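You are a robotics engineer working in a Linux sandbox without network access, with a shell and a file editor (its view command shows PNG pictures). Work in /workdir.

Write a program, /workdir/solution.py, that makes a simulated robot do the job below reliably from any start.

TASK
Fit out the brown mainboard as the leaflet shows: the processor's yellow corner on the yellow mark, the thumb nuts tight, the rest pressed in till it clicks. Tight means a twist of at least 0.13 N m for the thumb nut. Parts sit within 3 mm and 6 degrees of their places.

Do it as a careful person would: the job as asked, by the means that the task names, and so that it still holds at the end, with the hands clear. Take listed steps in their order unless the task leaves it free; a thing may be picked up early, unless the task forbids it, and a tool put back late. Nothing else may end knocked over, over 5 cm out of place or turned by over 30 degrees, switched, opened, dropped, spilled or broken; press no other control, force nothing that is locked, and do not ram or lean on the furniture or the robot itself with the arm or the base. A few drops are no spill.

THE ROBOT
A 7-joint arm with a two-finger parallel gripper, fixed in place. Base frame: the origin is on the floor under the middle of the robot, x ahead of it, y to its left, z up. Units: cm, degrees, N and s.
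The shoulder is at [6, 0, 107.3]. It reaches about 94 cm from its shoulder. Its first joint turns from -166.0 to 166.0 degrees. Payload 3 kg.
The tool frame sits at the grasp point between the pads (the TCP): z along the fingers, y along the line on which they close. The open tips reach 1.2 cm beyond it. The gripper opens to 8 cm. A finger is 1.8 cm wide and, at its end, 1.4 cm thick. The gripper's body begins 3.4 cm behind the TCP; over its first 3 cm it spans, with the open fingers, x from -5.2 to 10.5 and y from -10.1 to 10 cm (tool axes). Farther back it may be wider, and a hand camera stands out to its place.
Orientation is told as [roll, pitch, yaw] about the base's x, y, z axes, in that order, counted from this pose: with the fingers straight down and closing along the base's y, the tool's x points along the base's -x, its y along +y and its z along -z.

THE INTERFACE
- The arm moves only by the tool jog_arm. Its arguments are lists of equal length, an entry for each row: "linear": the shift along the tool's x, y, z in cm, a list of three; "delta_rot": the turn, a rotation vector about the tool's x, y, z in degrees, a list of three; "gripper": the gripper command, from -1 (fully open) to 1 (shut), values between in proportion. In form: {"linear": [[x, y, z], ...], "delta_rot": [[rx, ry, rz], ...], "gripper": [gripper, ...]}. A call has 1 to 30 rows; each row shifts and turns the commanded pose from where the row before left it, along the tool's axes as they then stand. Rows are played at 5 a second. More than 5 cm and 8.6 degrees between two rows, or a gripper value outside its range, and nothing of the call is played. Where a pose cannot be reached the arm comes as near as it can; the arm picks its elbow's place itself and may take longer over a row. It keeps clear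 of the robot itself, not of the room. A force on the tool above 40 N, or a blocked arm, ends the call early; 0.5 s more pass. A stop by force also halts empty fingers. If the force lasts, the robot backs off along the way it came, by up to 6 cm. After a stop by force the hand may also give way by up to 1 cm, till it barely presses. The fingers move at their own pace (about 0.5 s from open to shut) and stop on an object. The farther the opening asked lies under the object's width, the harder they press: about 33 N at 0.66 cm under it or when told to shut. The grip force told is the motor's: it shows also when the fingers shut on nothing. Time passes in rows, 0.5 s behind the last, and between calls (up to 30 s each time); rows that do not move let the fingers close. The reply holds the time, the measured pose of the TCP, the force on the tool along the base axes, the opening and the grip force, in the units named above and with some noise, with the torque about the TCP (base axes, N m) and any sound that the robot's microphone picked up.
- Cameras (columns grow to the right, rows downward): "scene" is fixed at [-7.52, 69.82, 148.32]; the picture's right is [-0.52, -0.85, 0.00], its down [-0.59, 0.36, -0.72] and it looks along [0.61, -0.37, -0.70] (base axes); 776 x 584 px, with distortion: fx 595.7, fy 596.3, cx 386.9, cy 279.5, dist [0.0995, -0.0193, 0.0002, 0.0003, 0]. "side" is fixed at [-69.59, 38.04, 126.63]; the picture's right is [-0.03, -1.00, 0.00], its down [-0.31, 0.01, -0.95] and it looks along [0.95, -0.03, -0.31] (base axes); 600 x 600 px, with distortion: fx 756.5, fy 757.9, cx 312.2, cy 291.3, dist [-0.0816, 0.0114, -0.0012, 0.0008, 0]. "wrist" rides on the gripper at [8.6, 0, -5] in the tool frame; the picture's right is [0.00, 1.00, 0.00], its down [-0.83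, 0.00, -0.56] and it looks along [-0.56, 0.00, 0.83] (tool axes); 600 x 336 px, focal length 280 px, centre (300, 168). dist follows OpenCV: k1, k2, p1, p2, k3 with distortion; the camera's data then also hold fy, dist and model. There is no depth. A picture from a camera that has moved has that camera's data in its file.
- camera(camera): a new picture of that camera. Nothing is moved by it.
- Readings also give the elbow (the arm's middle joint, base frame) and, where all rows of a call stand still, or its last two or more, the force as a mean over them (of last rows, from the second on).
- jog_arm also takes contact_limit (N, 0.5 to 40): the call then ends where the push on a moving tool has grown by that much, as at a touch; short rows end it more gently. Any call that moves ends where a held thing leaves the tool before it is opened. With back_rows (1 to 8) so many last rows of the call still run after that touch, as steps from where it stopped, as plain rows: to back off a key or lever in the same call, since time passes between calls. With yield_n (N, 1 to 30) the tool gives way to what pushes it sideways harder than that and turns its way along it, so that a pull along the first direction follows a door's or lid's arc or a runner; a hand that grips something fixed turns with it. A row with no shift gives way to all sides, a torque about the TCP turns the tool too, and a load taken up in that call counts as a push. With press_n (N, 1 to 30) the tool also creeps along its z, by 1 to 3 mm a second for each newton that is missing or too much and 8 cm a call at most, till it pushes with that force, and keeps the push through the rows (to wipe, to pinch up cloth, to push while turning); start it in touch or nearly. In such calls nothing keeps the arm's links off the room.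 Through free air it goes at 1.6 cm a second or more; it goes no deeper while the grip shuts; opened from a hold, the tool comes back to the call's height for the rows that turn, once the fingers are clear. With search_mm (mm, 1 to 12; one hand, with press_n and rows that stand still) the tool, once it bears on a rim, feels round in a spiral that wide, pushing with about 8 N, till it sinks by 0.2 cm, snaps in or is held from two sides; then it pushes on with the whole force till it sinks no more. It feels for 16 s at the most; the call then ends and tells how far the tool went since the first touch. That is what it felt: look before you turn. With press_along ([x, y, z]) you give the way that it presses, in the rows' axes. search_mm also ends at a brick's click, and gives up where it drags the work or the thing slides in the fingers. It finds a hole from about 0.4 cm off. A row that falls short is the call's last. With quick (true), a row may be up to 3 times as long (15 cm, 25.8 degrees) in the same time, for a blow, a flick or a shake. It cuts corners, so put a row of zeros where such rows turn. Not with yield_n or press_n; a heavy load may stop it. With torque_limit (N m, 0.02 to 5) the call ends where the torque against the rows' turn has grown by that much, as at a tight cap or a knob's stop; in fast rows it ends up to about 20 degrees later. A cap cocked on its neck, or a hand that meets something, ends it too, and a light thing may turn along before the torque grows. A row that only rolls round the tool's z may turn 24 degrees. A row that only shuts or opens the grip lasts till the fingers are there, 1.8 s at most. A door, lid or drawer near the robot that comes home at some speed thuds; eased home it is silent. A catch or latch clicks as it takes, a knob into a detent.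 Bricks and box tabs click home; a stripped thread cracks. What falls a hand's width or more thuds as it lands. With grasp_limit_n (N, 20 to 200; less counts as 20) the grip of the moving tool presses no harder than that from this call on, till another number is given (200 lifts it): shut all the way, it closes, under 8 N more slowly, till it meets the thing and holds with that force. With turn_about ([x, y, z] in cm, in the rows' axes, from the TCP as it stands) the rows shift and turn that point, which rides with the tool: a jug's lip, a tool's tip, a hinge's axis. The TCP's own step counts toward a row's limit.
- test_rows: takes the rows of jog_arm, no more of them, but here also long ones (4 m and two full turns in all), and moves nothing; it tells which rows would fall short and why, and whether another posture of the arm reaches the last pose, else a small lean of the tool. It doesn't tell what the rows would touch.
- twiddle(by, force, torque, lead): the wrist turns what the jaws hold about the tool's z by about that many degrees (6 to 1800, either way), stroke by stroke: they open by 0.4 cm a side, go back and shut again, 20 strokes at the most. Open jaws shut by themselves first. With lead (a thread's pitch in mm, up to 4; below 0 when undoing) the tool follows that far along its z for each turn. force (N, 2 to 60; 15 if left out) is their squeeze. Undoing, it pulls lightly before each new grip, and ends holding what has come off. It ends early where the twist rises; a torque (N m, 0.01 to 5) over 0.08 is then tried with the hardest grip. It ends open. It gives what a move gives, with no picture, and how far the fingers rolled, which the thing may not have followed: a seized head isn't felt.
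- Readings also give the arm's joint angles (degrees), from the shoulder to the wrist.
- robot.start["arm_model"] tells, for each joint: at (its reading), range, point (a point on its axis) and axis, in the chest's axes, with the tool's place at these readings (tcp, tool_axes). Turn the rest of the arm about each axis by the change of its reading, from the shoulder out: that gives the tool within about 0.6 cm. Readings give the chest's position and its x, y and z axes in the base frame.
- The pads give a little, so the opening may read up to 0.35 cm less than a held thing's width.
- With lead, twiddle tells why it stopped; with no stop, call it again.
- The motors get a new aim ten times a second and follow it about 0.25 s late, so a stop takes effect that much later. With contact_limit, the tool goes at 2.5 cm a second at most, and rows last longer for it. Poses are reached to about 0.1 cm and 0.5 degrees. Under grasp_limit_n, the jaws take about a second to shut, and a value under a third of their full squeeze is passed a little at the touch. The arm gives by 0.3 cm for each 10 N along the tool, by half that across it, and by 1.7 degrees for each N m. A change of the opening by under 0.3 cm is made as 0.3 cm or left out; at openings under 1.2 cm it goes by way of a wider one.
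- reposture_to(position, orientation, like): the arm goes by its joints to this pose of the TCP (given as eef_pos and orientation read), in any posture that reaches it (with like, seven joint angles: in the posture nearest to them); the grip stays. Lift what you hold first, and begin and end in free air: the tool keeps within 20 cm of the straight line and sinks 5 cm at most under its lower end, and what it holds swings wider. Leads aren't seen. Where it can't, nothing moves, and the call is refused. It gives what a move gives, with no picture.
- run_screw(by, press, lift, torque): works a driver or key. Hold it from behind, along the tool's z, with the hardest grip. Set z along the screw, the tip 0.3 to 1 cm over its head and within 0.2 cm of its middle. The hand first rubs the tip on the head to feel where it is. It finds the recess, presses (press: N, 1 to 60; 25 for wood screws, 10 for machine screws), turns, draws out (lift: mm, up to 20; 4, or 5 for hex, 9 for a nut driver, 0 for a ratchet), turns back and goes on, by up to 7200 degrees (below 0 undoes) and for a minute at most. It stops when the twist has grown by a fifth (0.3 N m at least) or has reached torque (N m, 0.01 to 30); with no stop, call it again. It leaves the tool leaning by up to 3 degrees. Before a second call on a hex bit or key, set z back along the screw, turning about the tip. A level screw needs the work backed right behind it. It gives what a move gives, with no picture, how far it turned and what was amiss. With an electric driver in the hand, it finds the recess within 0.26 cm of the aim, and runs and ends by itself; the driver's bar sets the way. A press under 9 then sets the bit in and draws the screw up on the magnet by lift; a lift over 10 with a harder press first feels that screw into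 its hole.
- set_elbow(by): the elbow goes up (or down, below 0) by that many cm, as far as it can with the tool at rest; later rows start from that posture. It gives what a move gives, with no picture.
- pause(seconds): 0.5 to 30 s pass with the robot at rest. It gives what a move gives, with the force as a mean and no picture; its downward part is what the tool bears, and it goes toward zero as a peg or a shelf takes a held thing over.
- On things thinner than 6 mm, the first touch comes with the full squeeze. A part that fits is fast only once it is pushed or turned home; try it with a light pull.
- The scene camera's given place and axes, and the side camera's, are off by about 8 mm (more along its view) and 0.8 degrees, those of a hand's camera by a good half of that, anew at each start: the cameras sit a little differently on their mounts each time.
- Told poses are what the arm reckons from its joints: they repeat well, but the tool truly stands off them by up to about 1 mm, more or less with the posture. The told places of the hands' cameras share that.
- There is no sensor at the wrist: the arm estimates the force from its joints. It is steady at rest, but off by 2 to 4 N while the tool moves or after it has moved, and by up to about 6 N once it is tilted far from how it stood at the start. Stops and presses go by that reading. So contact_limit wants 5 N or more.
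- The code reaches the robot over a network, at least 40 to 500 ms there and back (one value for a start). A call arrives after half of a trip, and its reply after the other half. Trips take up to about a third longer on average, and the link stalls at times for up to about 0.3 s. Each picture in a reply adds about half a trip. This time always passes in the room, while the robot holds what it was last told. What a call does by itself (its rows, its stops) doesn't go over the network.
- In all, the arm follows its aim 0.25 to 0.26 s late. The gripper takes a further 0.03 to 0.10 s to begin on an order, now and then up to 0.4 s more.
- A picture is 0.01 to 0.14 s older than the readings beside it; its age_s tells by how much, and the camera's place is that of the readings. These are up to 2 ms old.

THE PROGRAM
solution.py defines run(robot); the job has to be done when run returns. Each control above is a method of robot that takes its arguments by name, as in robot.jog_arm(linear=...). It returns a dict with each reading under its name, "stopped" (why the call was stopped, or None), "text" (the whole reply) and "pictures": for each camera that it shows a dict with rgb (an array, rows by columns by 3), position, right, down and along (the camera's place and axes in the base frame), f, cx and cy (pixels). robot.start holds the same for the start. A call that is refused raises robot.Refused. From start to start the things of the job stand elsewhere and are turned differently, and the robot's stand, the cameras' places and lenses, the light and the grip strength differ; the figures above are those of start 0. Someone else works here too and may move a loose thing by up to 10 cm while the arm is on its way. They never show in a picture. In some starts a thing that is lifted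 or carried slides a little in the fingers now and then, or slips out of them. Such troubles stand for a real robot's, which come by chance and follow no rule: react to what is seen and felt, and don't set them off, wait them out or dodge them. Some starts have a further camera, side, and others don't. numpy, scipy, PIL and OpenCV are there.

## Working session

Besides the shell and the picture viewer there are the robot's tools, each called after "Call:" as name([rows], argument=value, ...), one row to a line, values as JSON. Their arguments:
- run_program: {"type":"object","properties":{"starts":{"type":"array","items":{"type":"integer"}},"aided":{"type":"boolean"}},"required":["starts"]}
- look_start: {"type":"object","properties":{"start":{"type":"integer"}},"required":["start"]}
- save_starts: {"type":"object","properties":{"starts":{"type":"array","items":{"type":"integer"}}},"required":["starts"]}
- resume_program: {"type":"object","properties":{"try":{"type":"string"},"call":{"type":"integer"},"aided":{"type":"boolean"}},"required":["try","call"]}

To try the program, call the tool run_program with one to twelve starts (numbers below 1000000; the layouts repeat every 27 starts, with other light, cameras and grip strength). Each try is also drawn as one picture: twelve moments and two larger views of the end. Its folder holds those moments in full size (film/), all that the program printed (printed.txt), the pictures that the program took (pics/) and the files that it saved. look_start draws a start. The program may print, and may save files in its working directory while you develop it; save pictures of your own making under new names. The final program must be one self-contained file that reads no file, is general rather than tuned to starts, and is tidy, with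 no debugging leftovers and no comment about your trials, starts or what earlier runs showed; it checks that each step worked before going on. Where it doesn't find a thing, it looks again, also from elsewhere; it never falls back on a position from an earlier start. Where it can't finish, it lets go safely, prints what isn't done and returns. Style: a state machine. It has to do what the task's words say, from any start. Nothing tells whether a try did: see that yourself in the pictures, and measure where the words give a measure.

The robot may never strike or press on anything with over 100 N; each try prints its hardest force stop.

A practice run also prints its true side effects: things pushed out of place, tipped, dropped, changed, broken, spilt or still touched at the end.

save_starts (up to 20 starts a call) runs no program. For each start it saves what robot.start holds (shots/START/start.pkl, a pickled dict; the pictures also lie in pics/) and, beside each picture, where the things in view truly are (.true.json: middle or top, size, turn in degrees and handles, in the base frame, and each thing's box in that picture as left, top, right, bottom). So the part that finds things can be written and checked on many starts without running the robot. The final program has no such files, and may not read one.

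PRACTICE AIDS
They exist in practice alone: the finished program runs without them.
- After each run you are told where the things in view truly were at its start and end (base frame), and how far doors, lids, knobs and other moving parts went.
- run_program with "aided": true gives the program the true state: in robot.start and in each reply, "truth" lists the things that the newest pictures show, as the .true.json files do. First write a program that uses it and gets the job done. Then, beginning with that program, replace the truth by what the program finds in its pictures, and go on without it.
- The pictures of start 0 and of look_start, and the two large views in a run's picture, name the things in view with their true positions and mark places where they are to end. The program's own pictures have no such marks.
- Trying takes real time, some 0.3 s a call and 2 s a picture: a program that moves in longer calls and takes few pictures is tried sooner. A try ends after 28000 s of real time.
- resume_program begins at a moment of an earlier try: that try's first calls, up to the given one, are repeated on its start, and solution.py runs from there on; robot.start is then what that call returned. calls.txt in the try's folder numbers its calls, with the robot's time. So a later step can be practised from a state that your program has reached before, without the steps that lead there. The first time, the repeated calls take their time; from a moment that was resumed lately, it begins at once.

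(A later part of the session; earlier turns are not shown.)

View /workdir/view/m117.jpg

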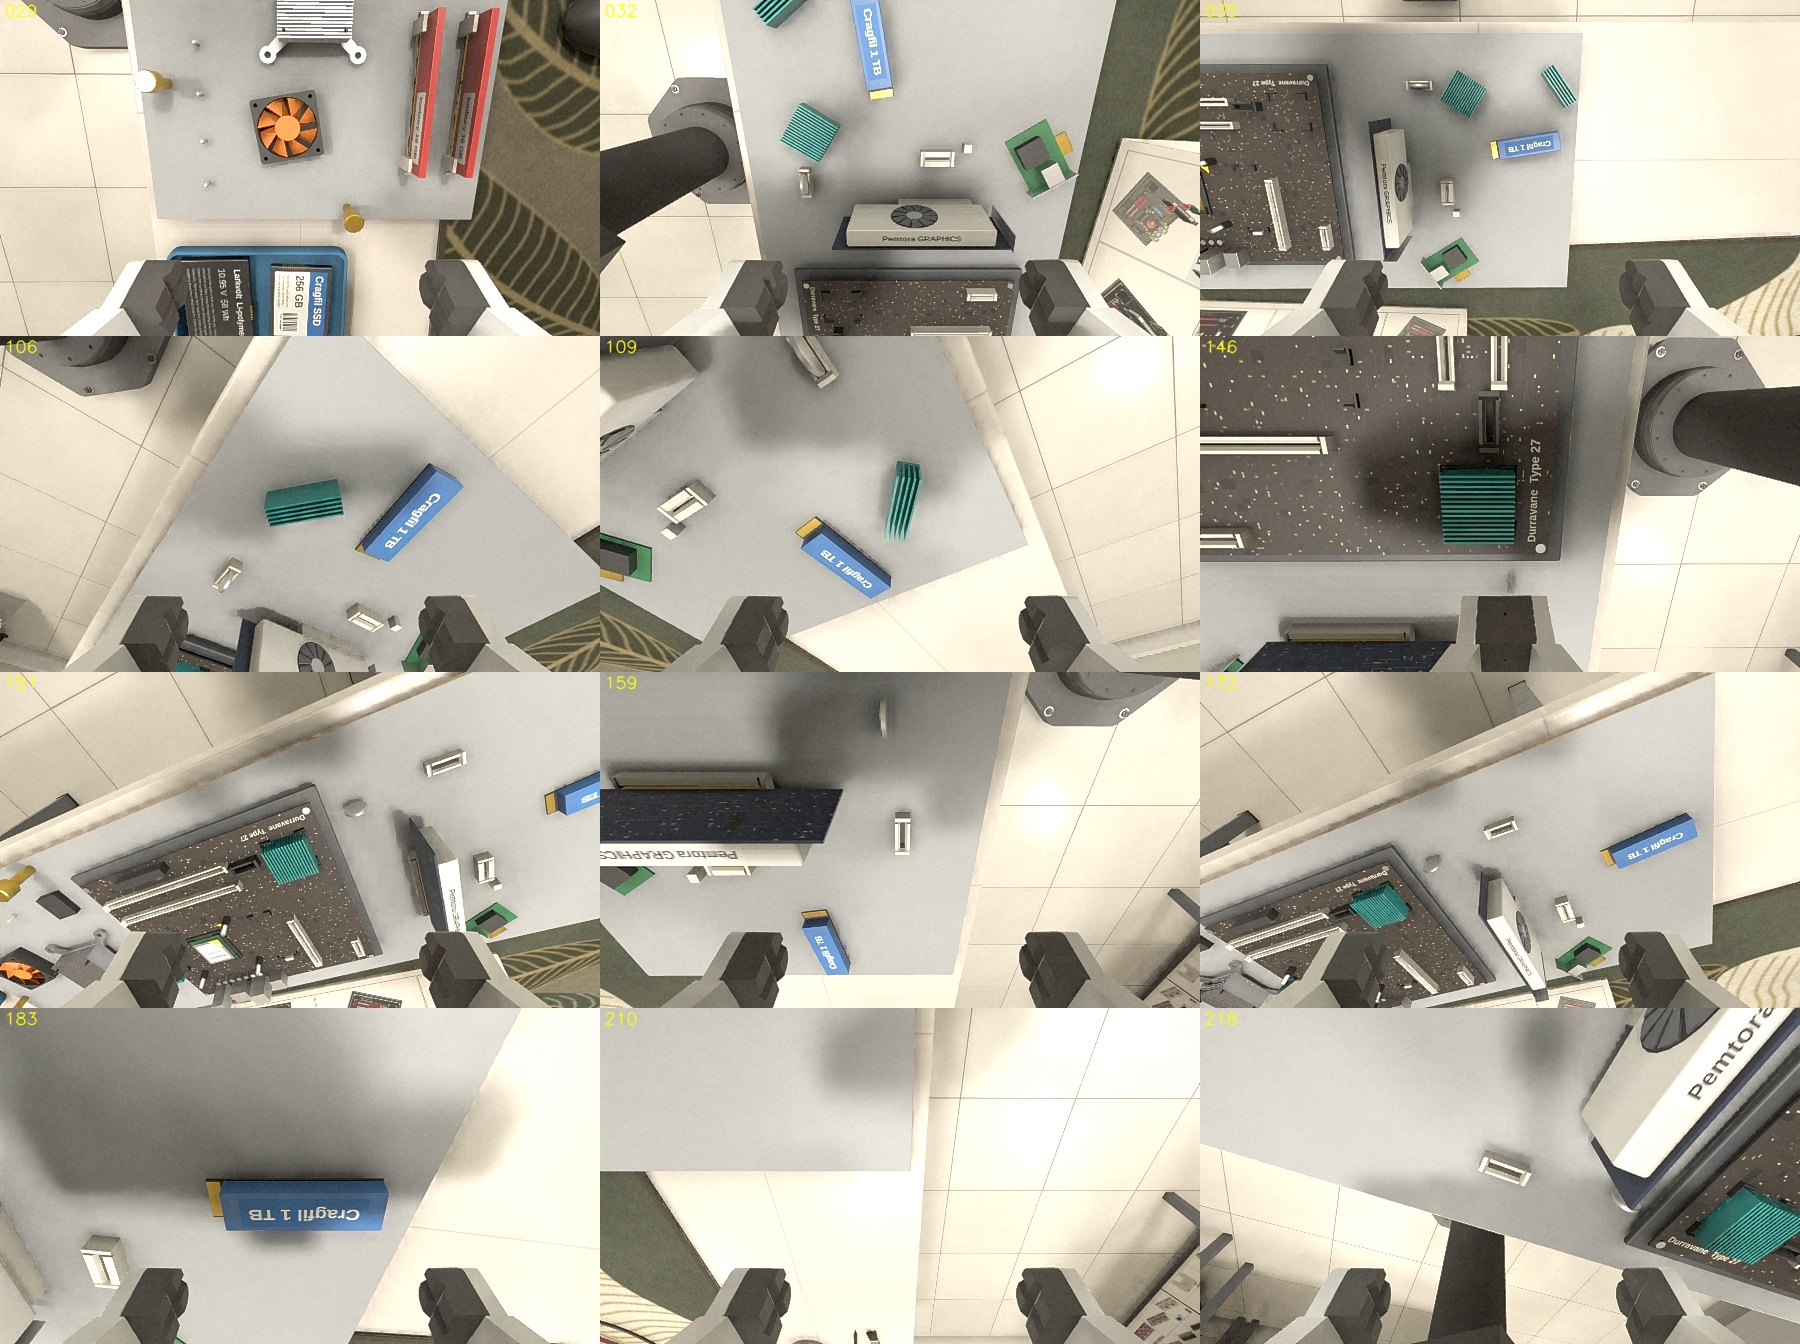

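View /workdir/view/m123.jpg

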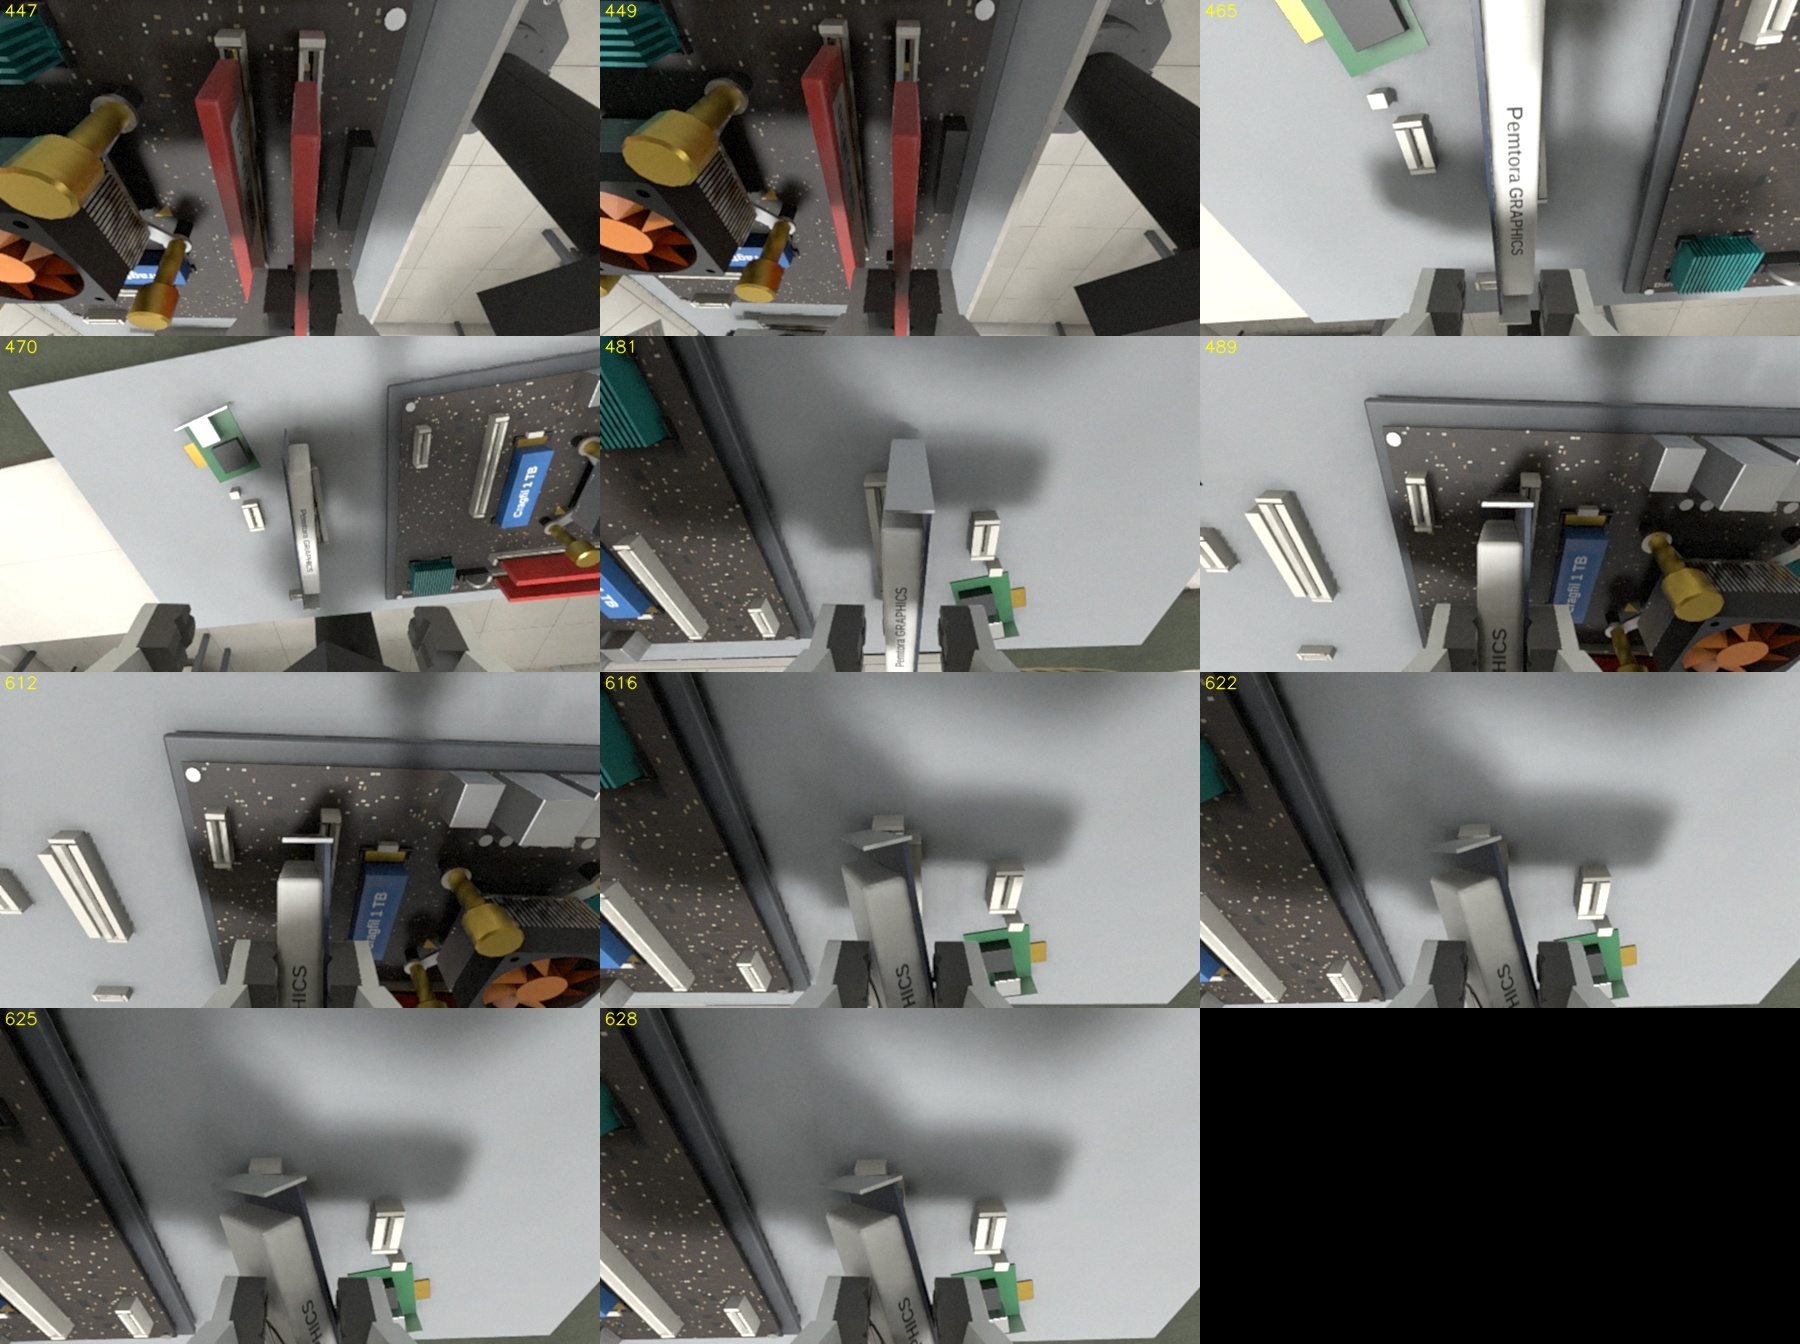

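```bash
cd /workdir; python - <<'E'
import cv2,glob,numpy as np
def patch(f):
    g=cv2.imread(f,0).astype(np.float32)[268:334,255:345]; g=cv2.GaussianBlur(g,(0,0),1); g-=g.mean(); return g/np.linalg.norm(g)
t=patch('runs/053_start117/pics/146_wrist.png')
r=sorted(((float((patch(f)*t).sum()),f) for f in glob.glob('runs/053_start*/pics/*_wrist.png')),reverse=True)[:20]
ims=[]
for s,f in r:
    im=cv2.imread(f); im=(255*np.clip(im/220,0,1)**.75).astype(np.uint8); im=cv2.resize(im,(450,252)); cv2.putText(im,f"{f[14:17]} {f[-13:-10]} {s:.2f}",(4,18),0,.6,(0,0,255),2,cv2.LINE_AA); ims.append(im)
cv2.imwrite('view/shut.jpg',np.vstack([np.hstack(ims[i:i+4]) for i in range(0,20,4)]))
E
cmp solution.py final_v53.py && cmp solution.py runs/053_start127/solution.py && echo "solution.py is the tested one"
```

```text
solution.py is the tested one
```

View /workdir/view/shut.jpg

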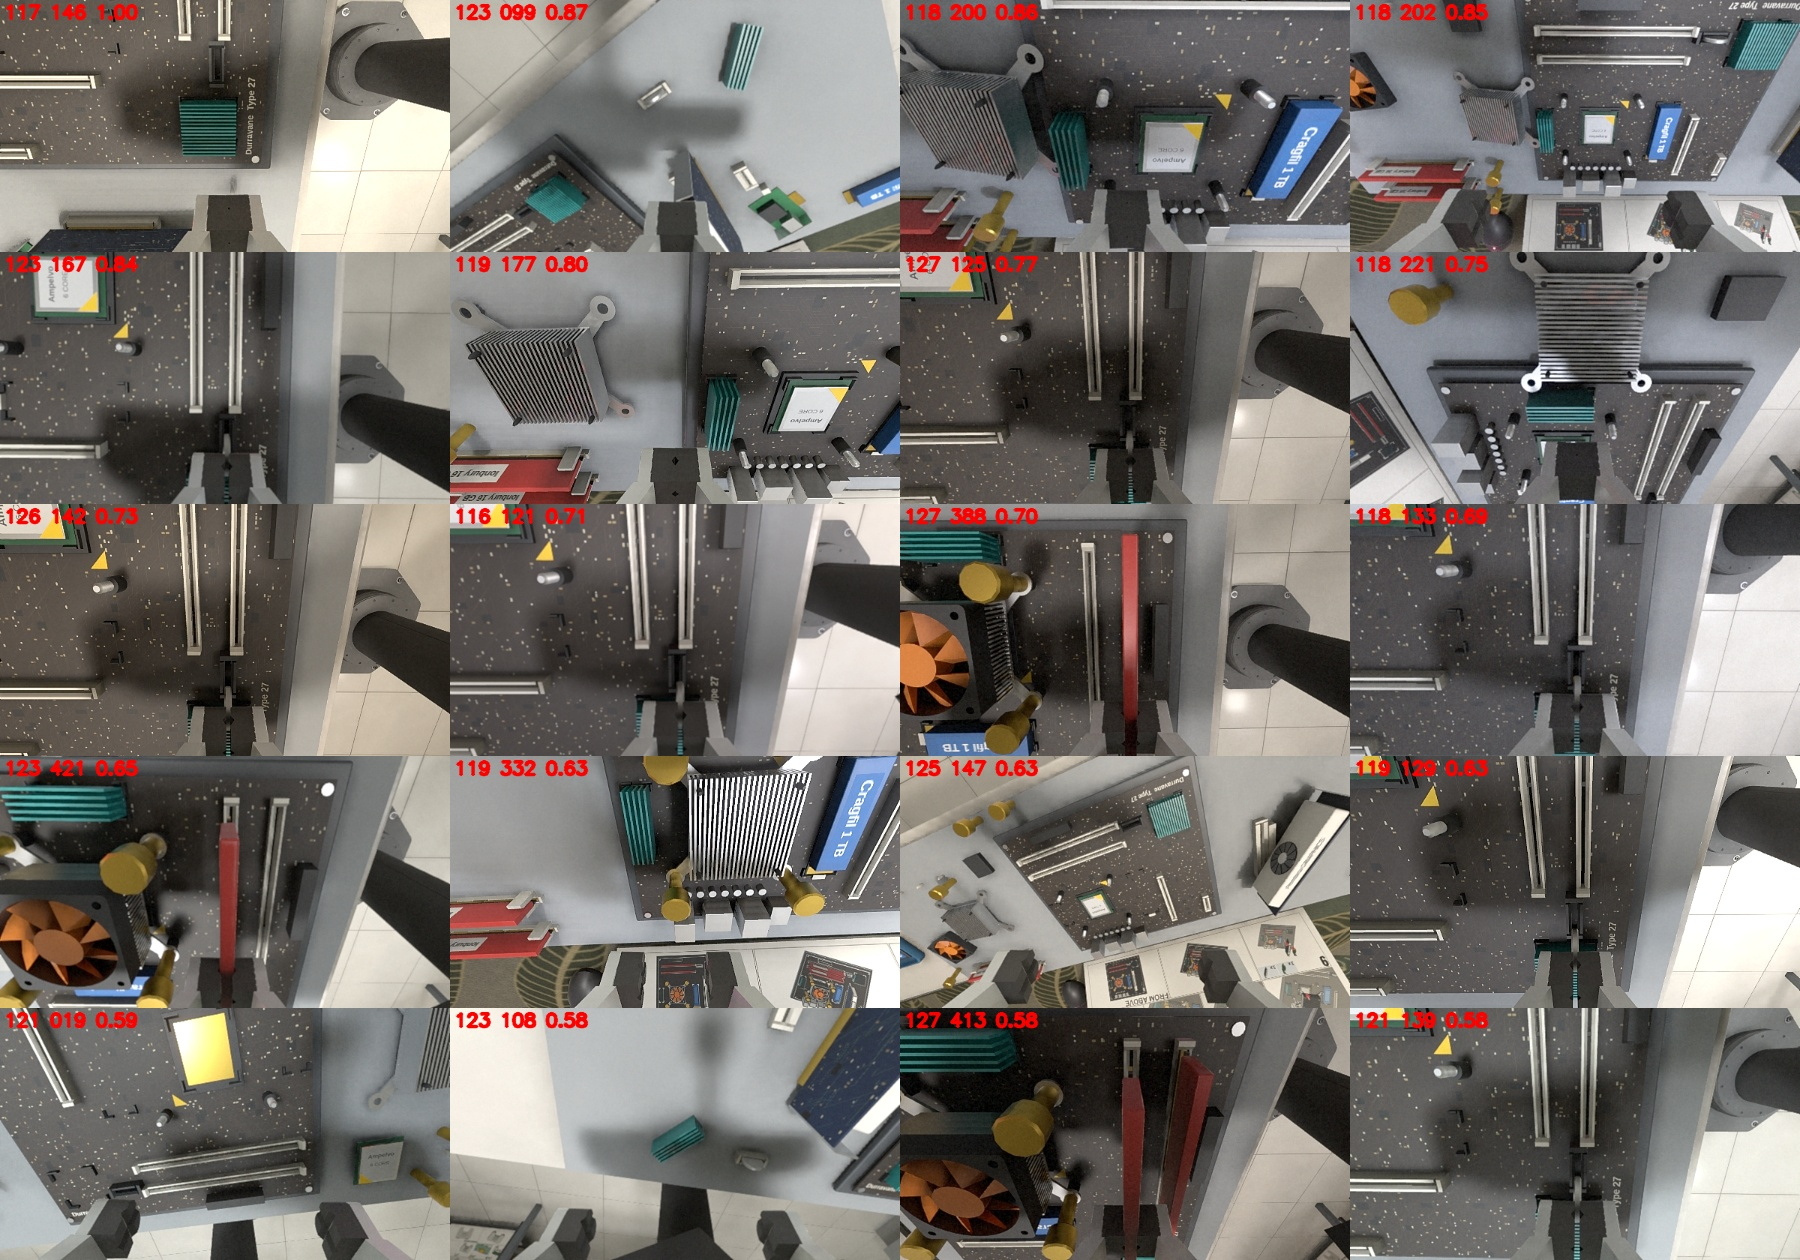

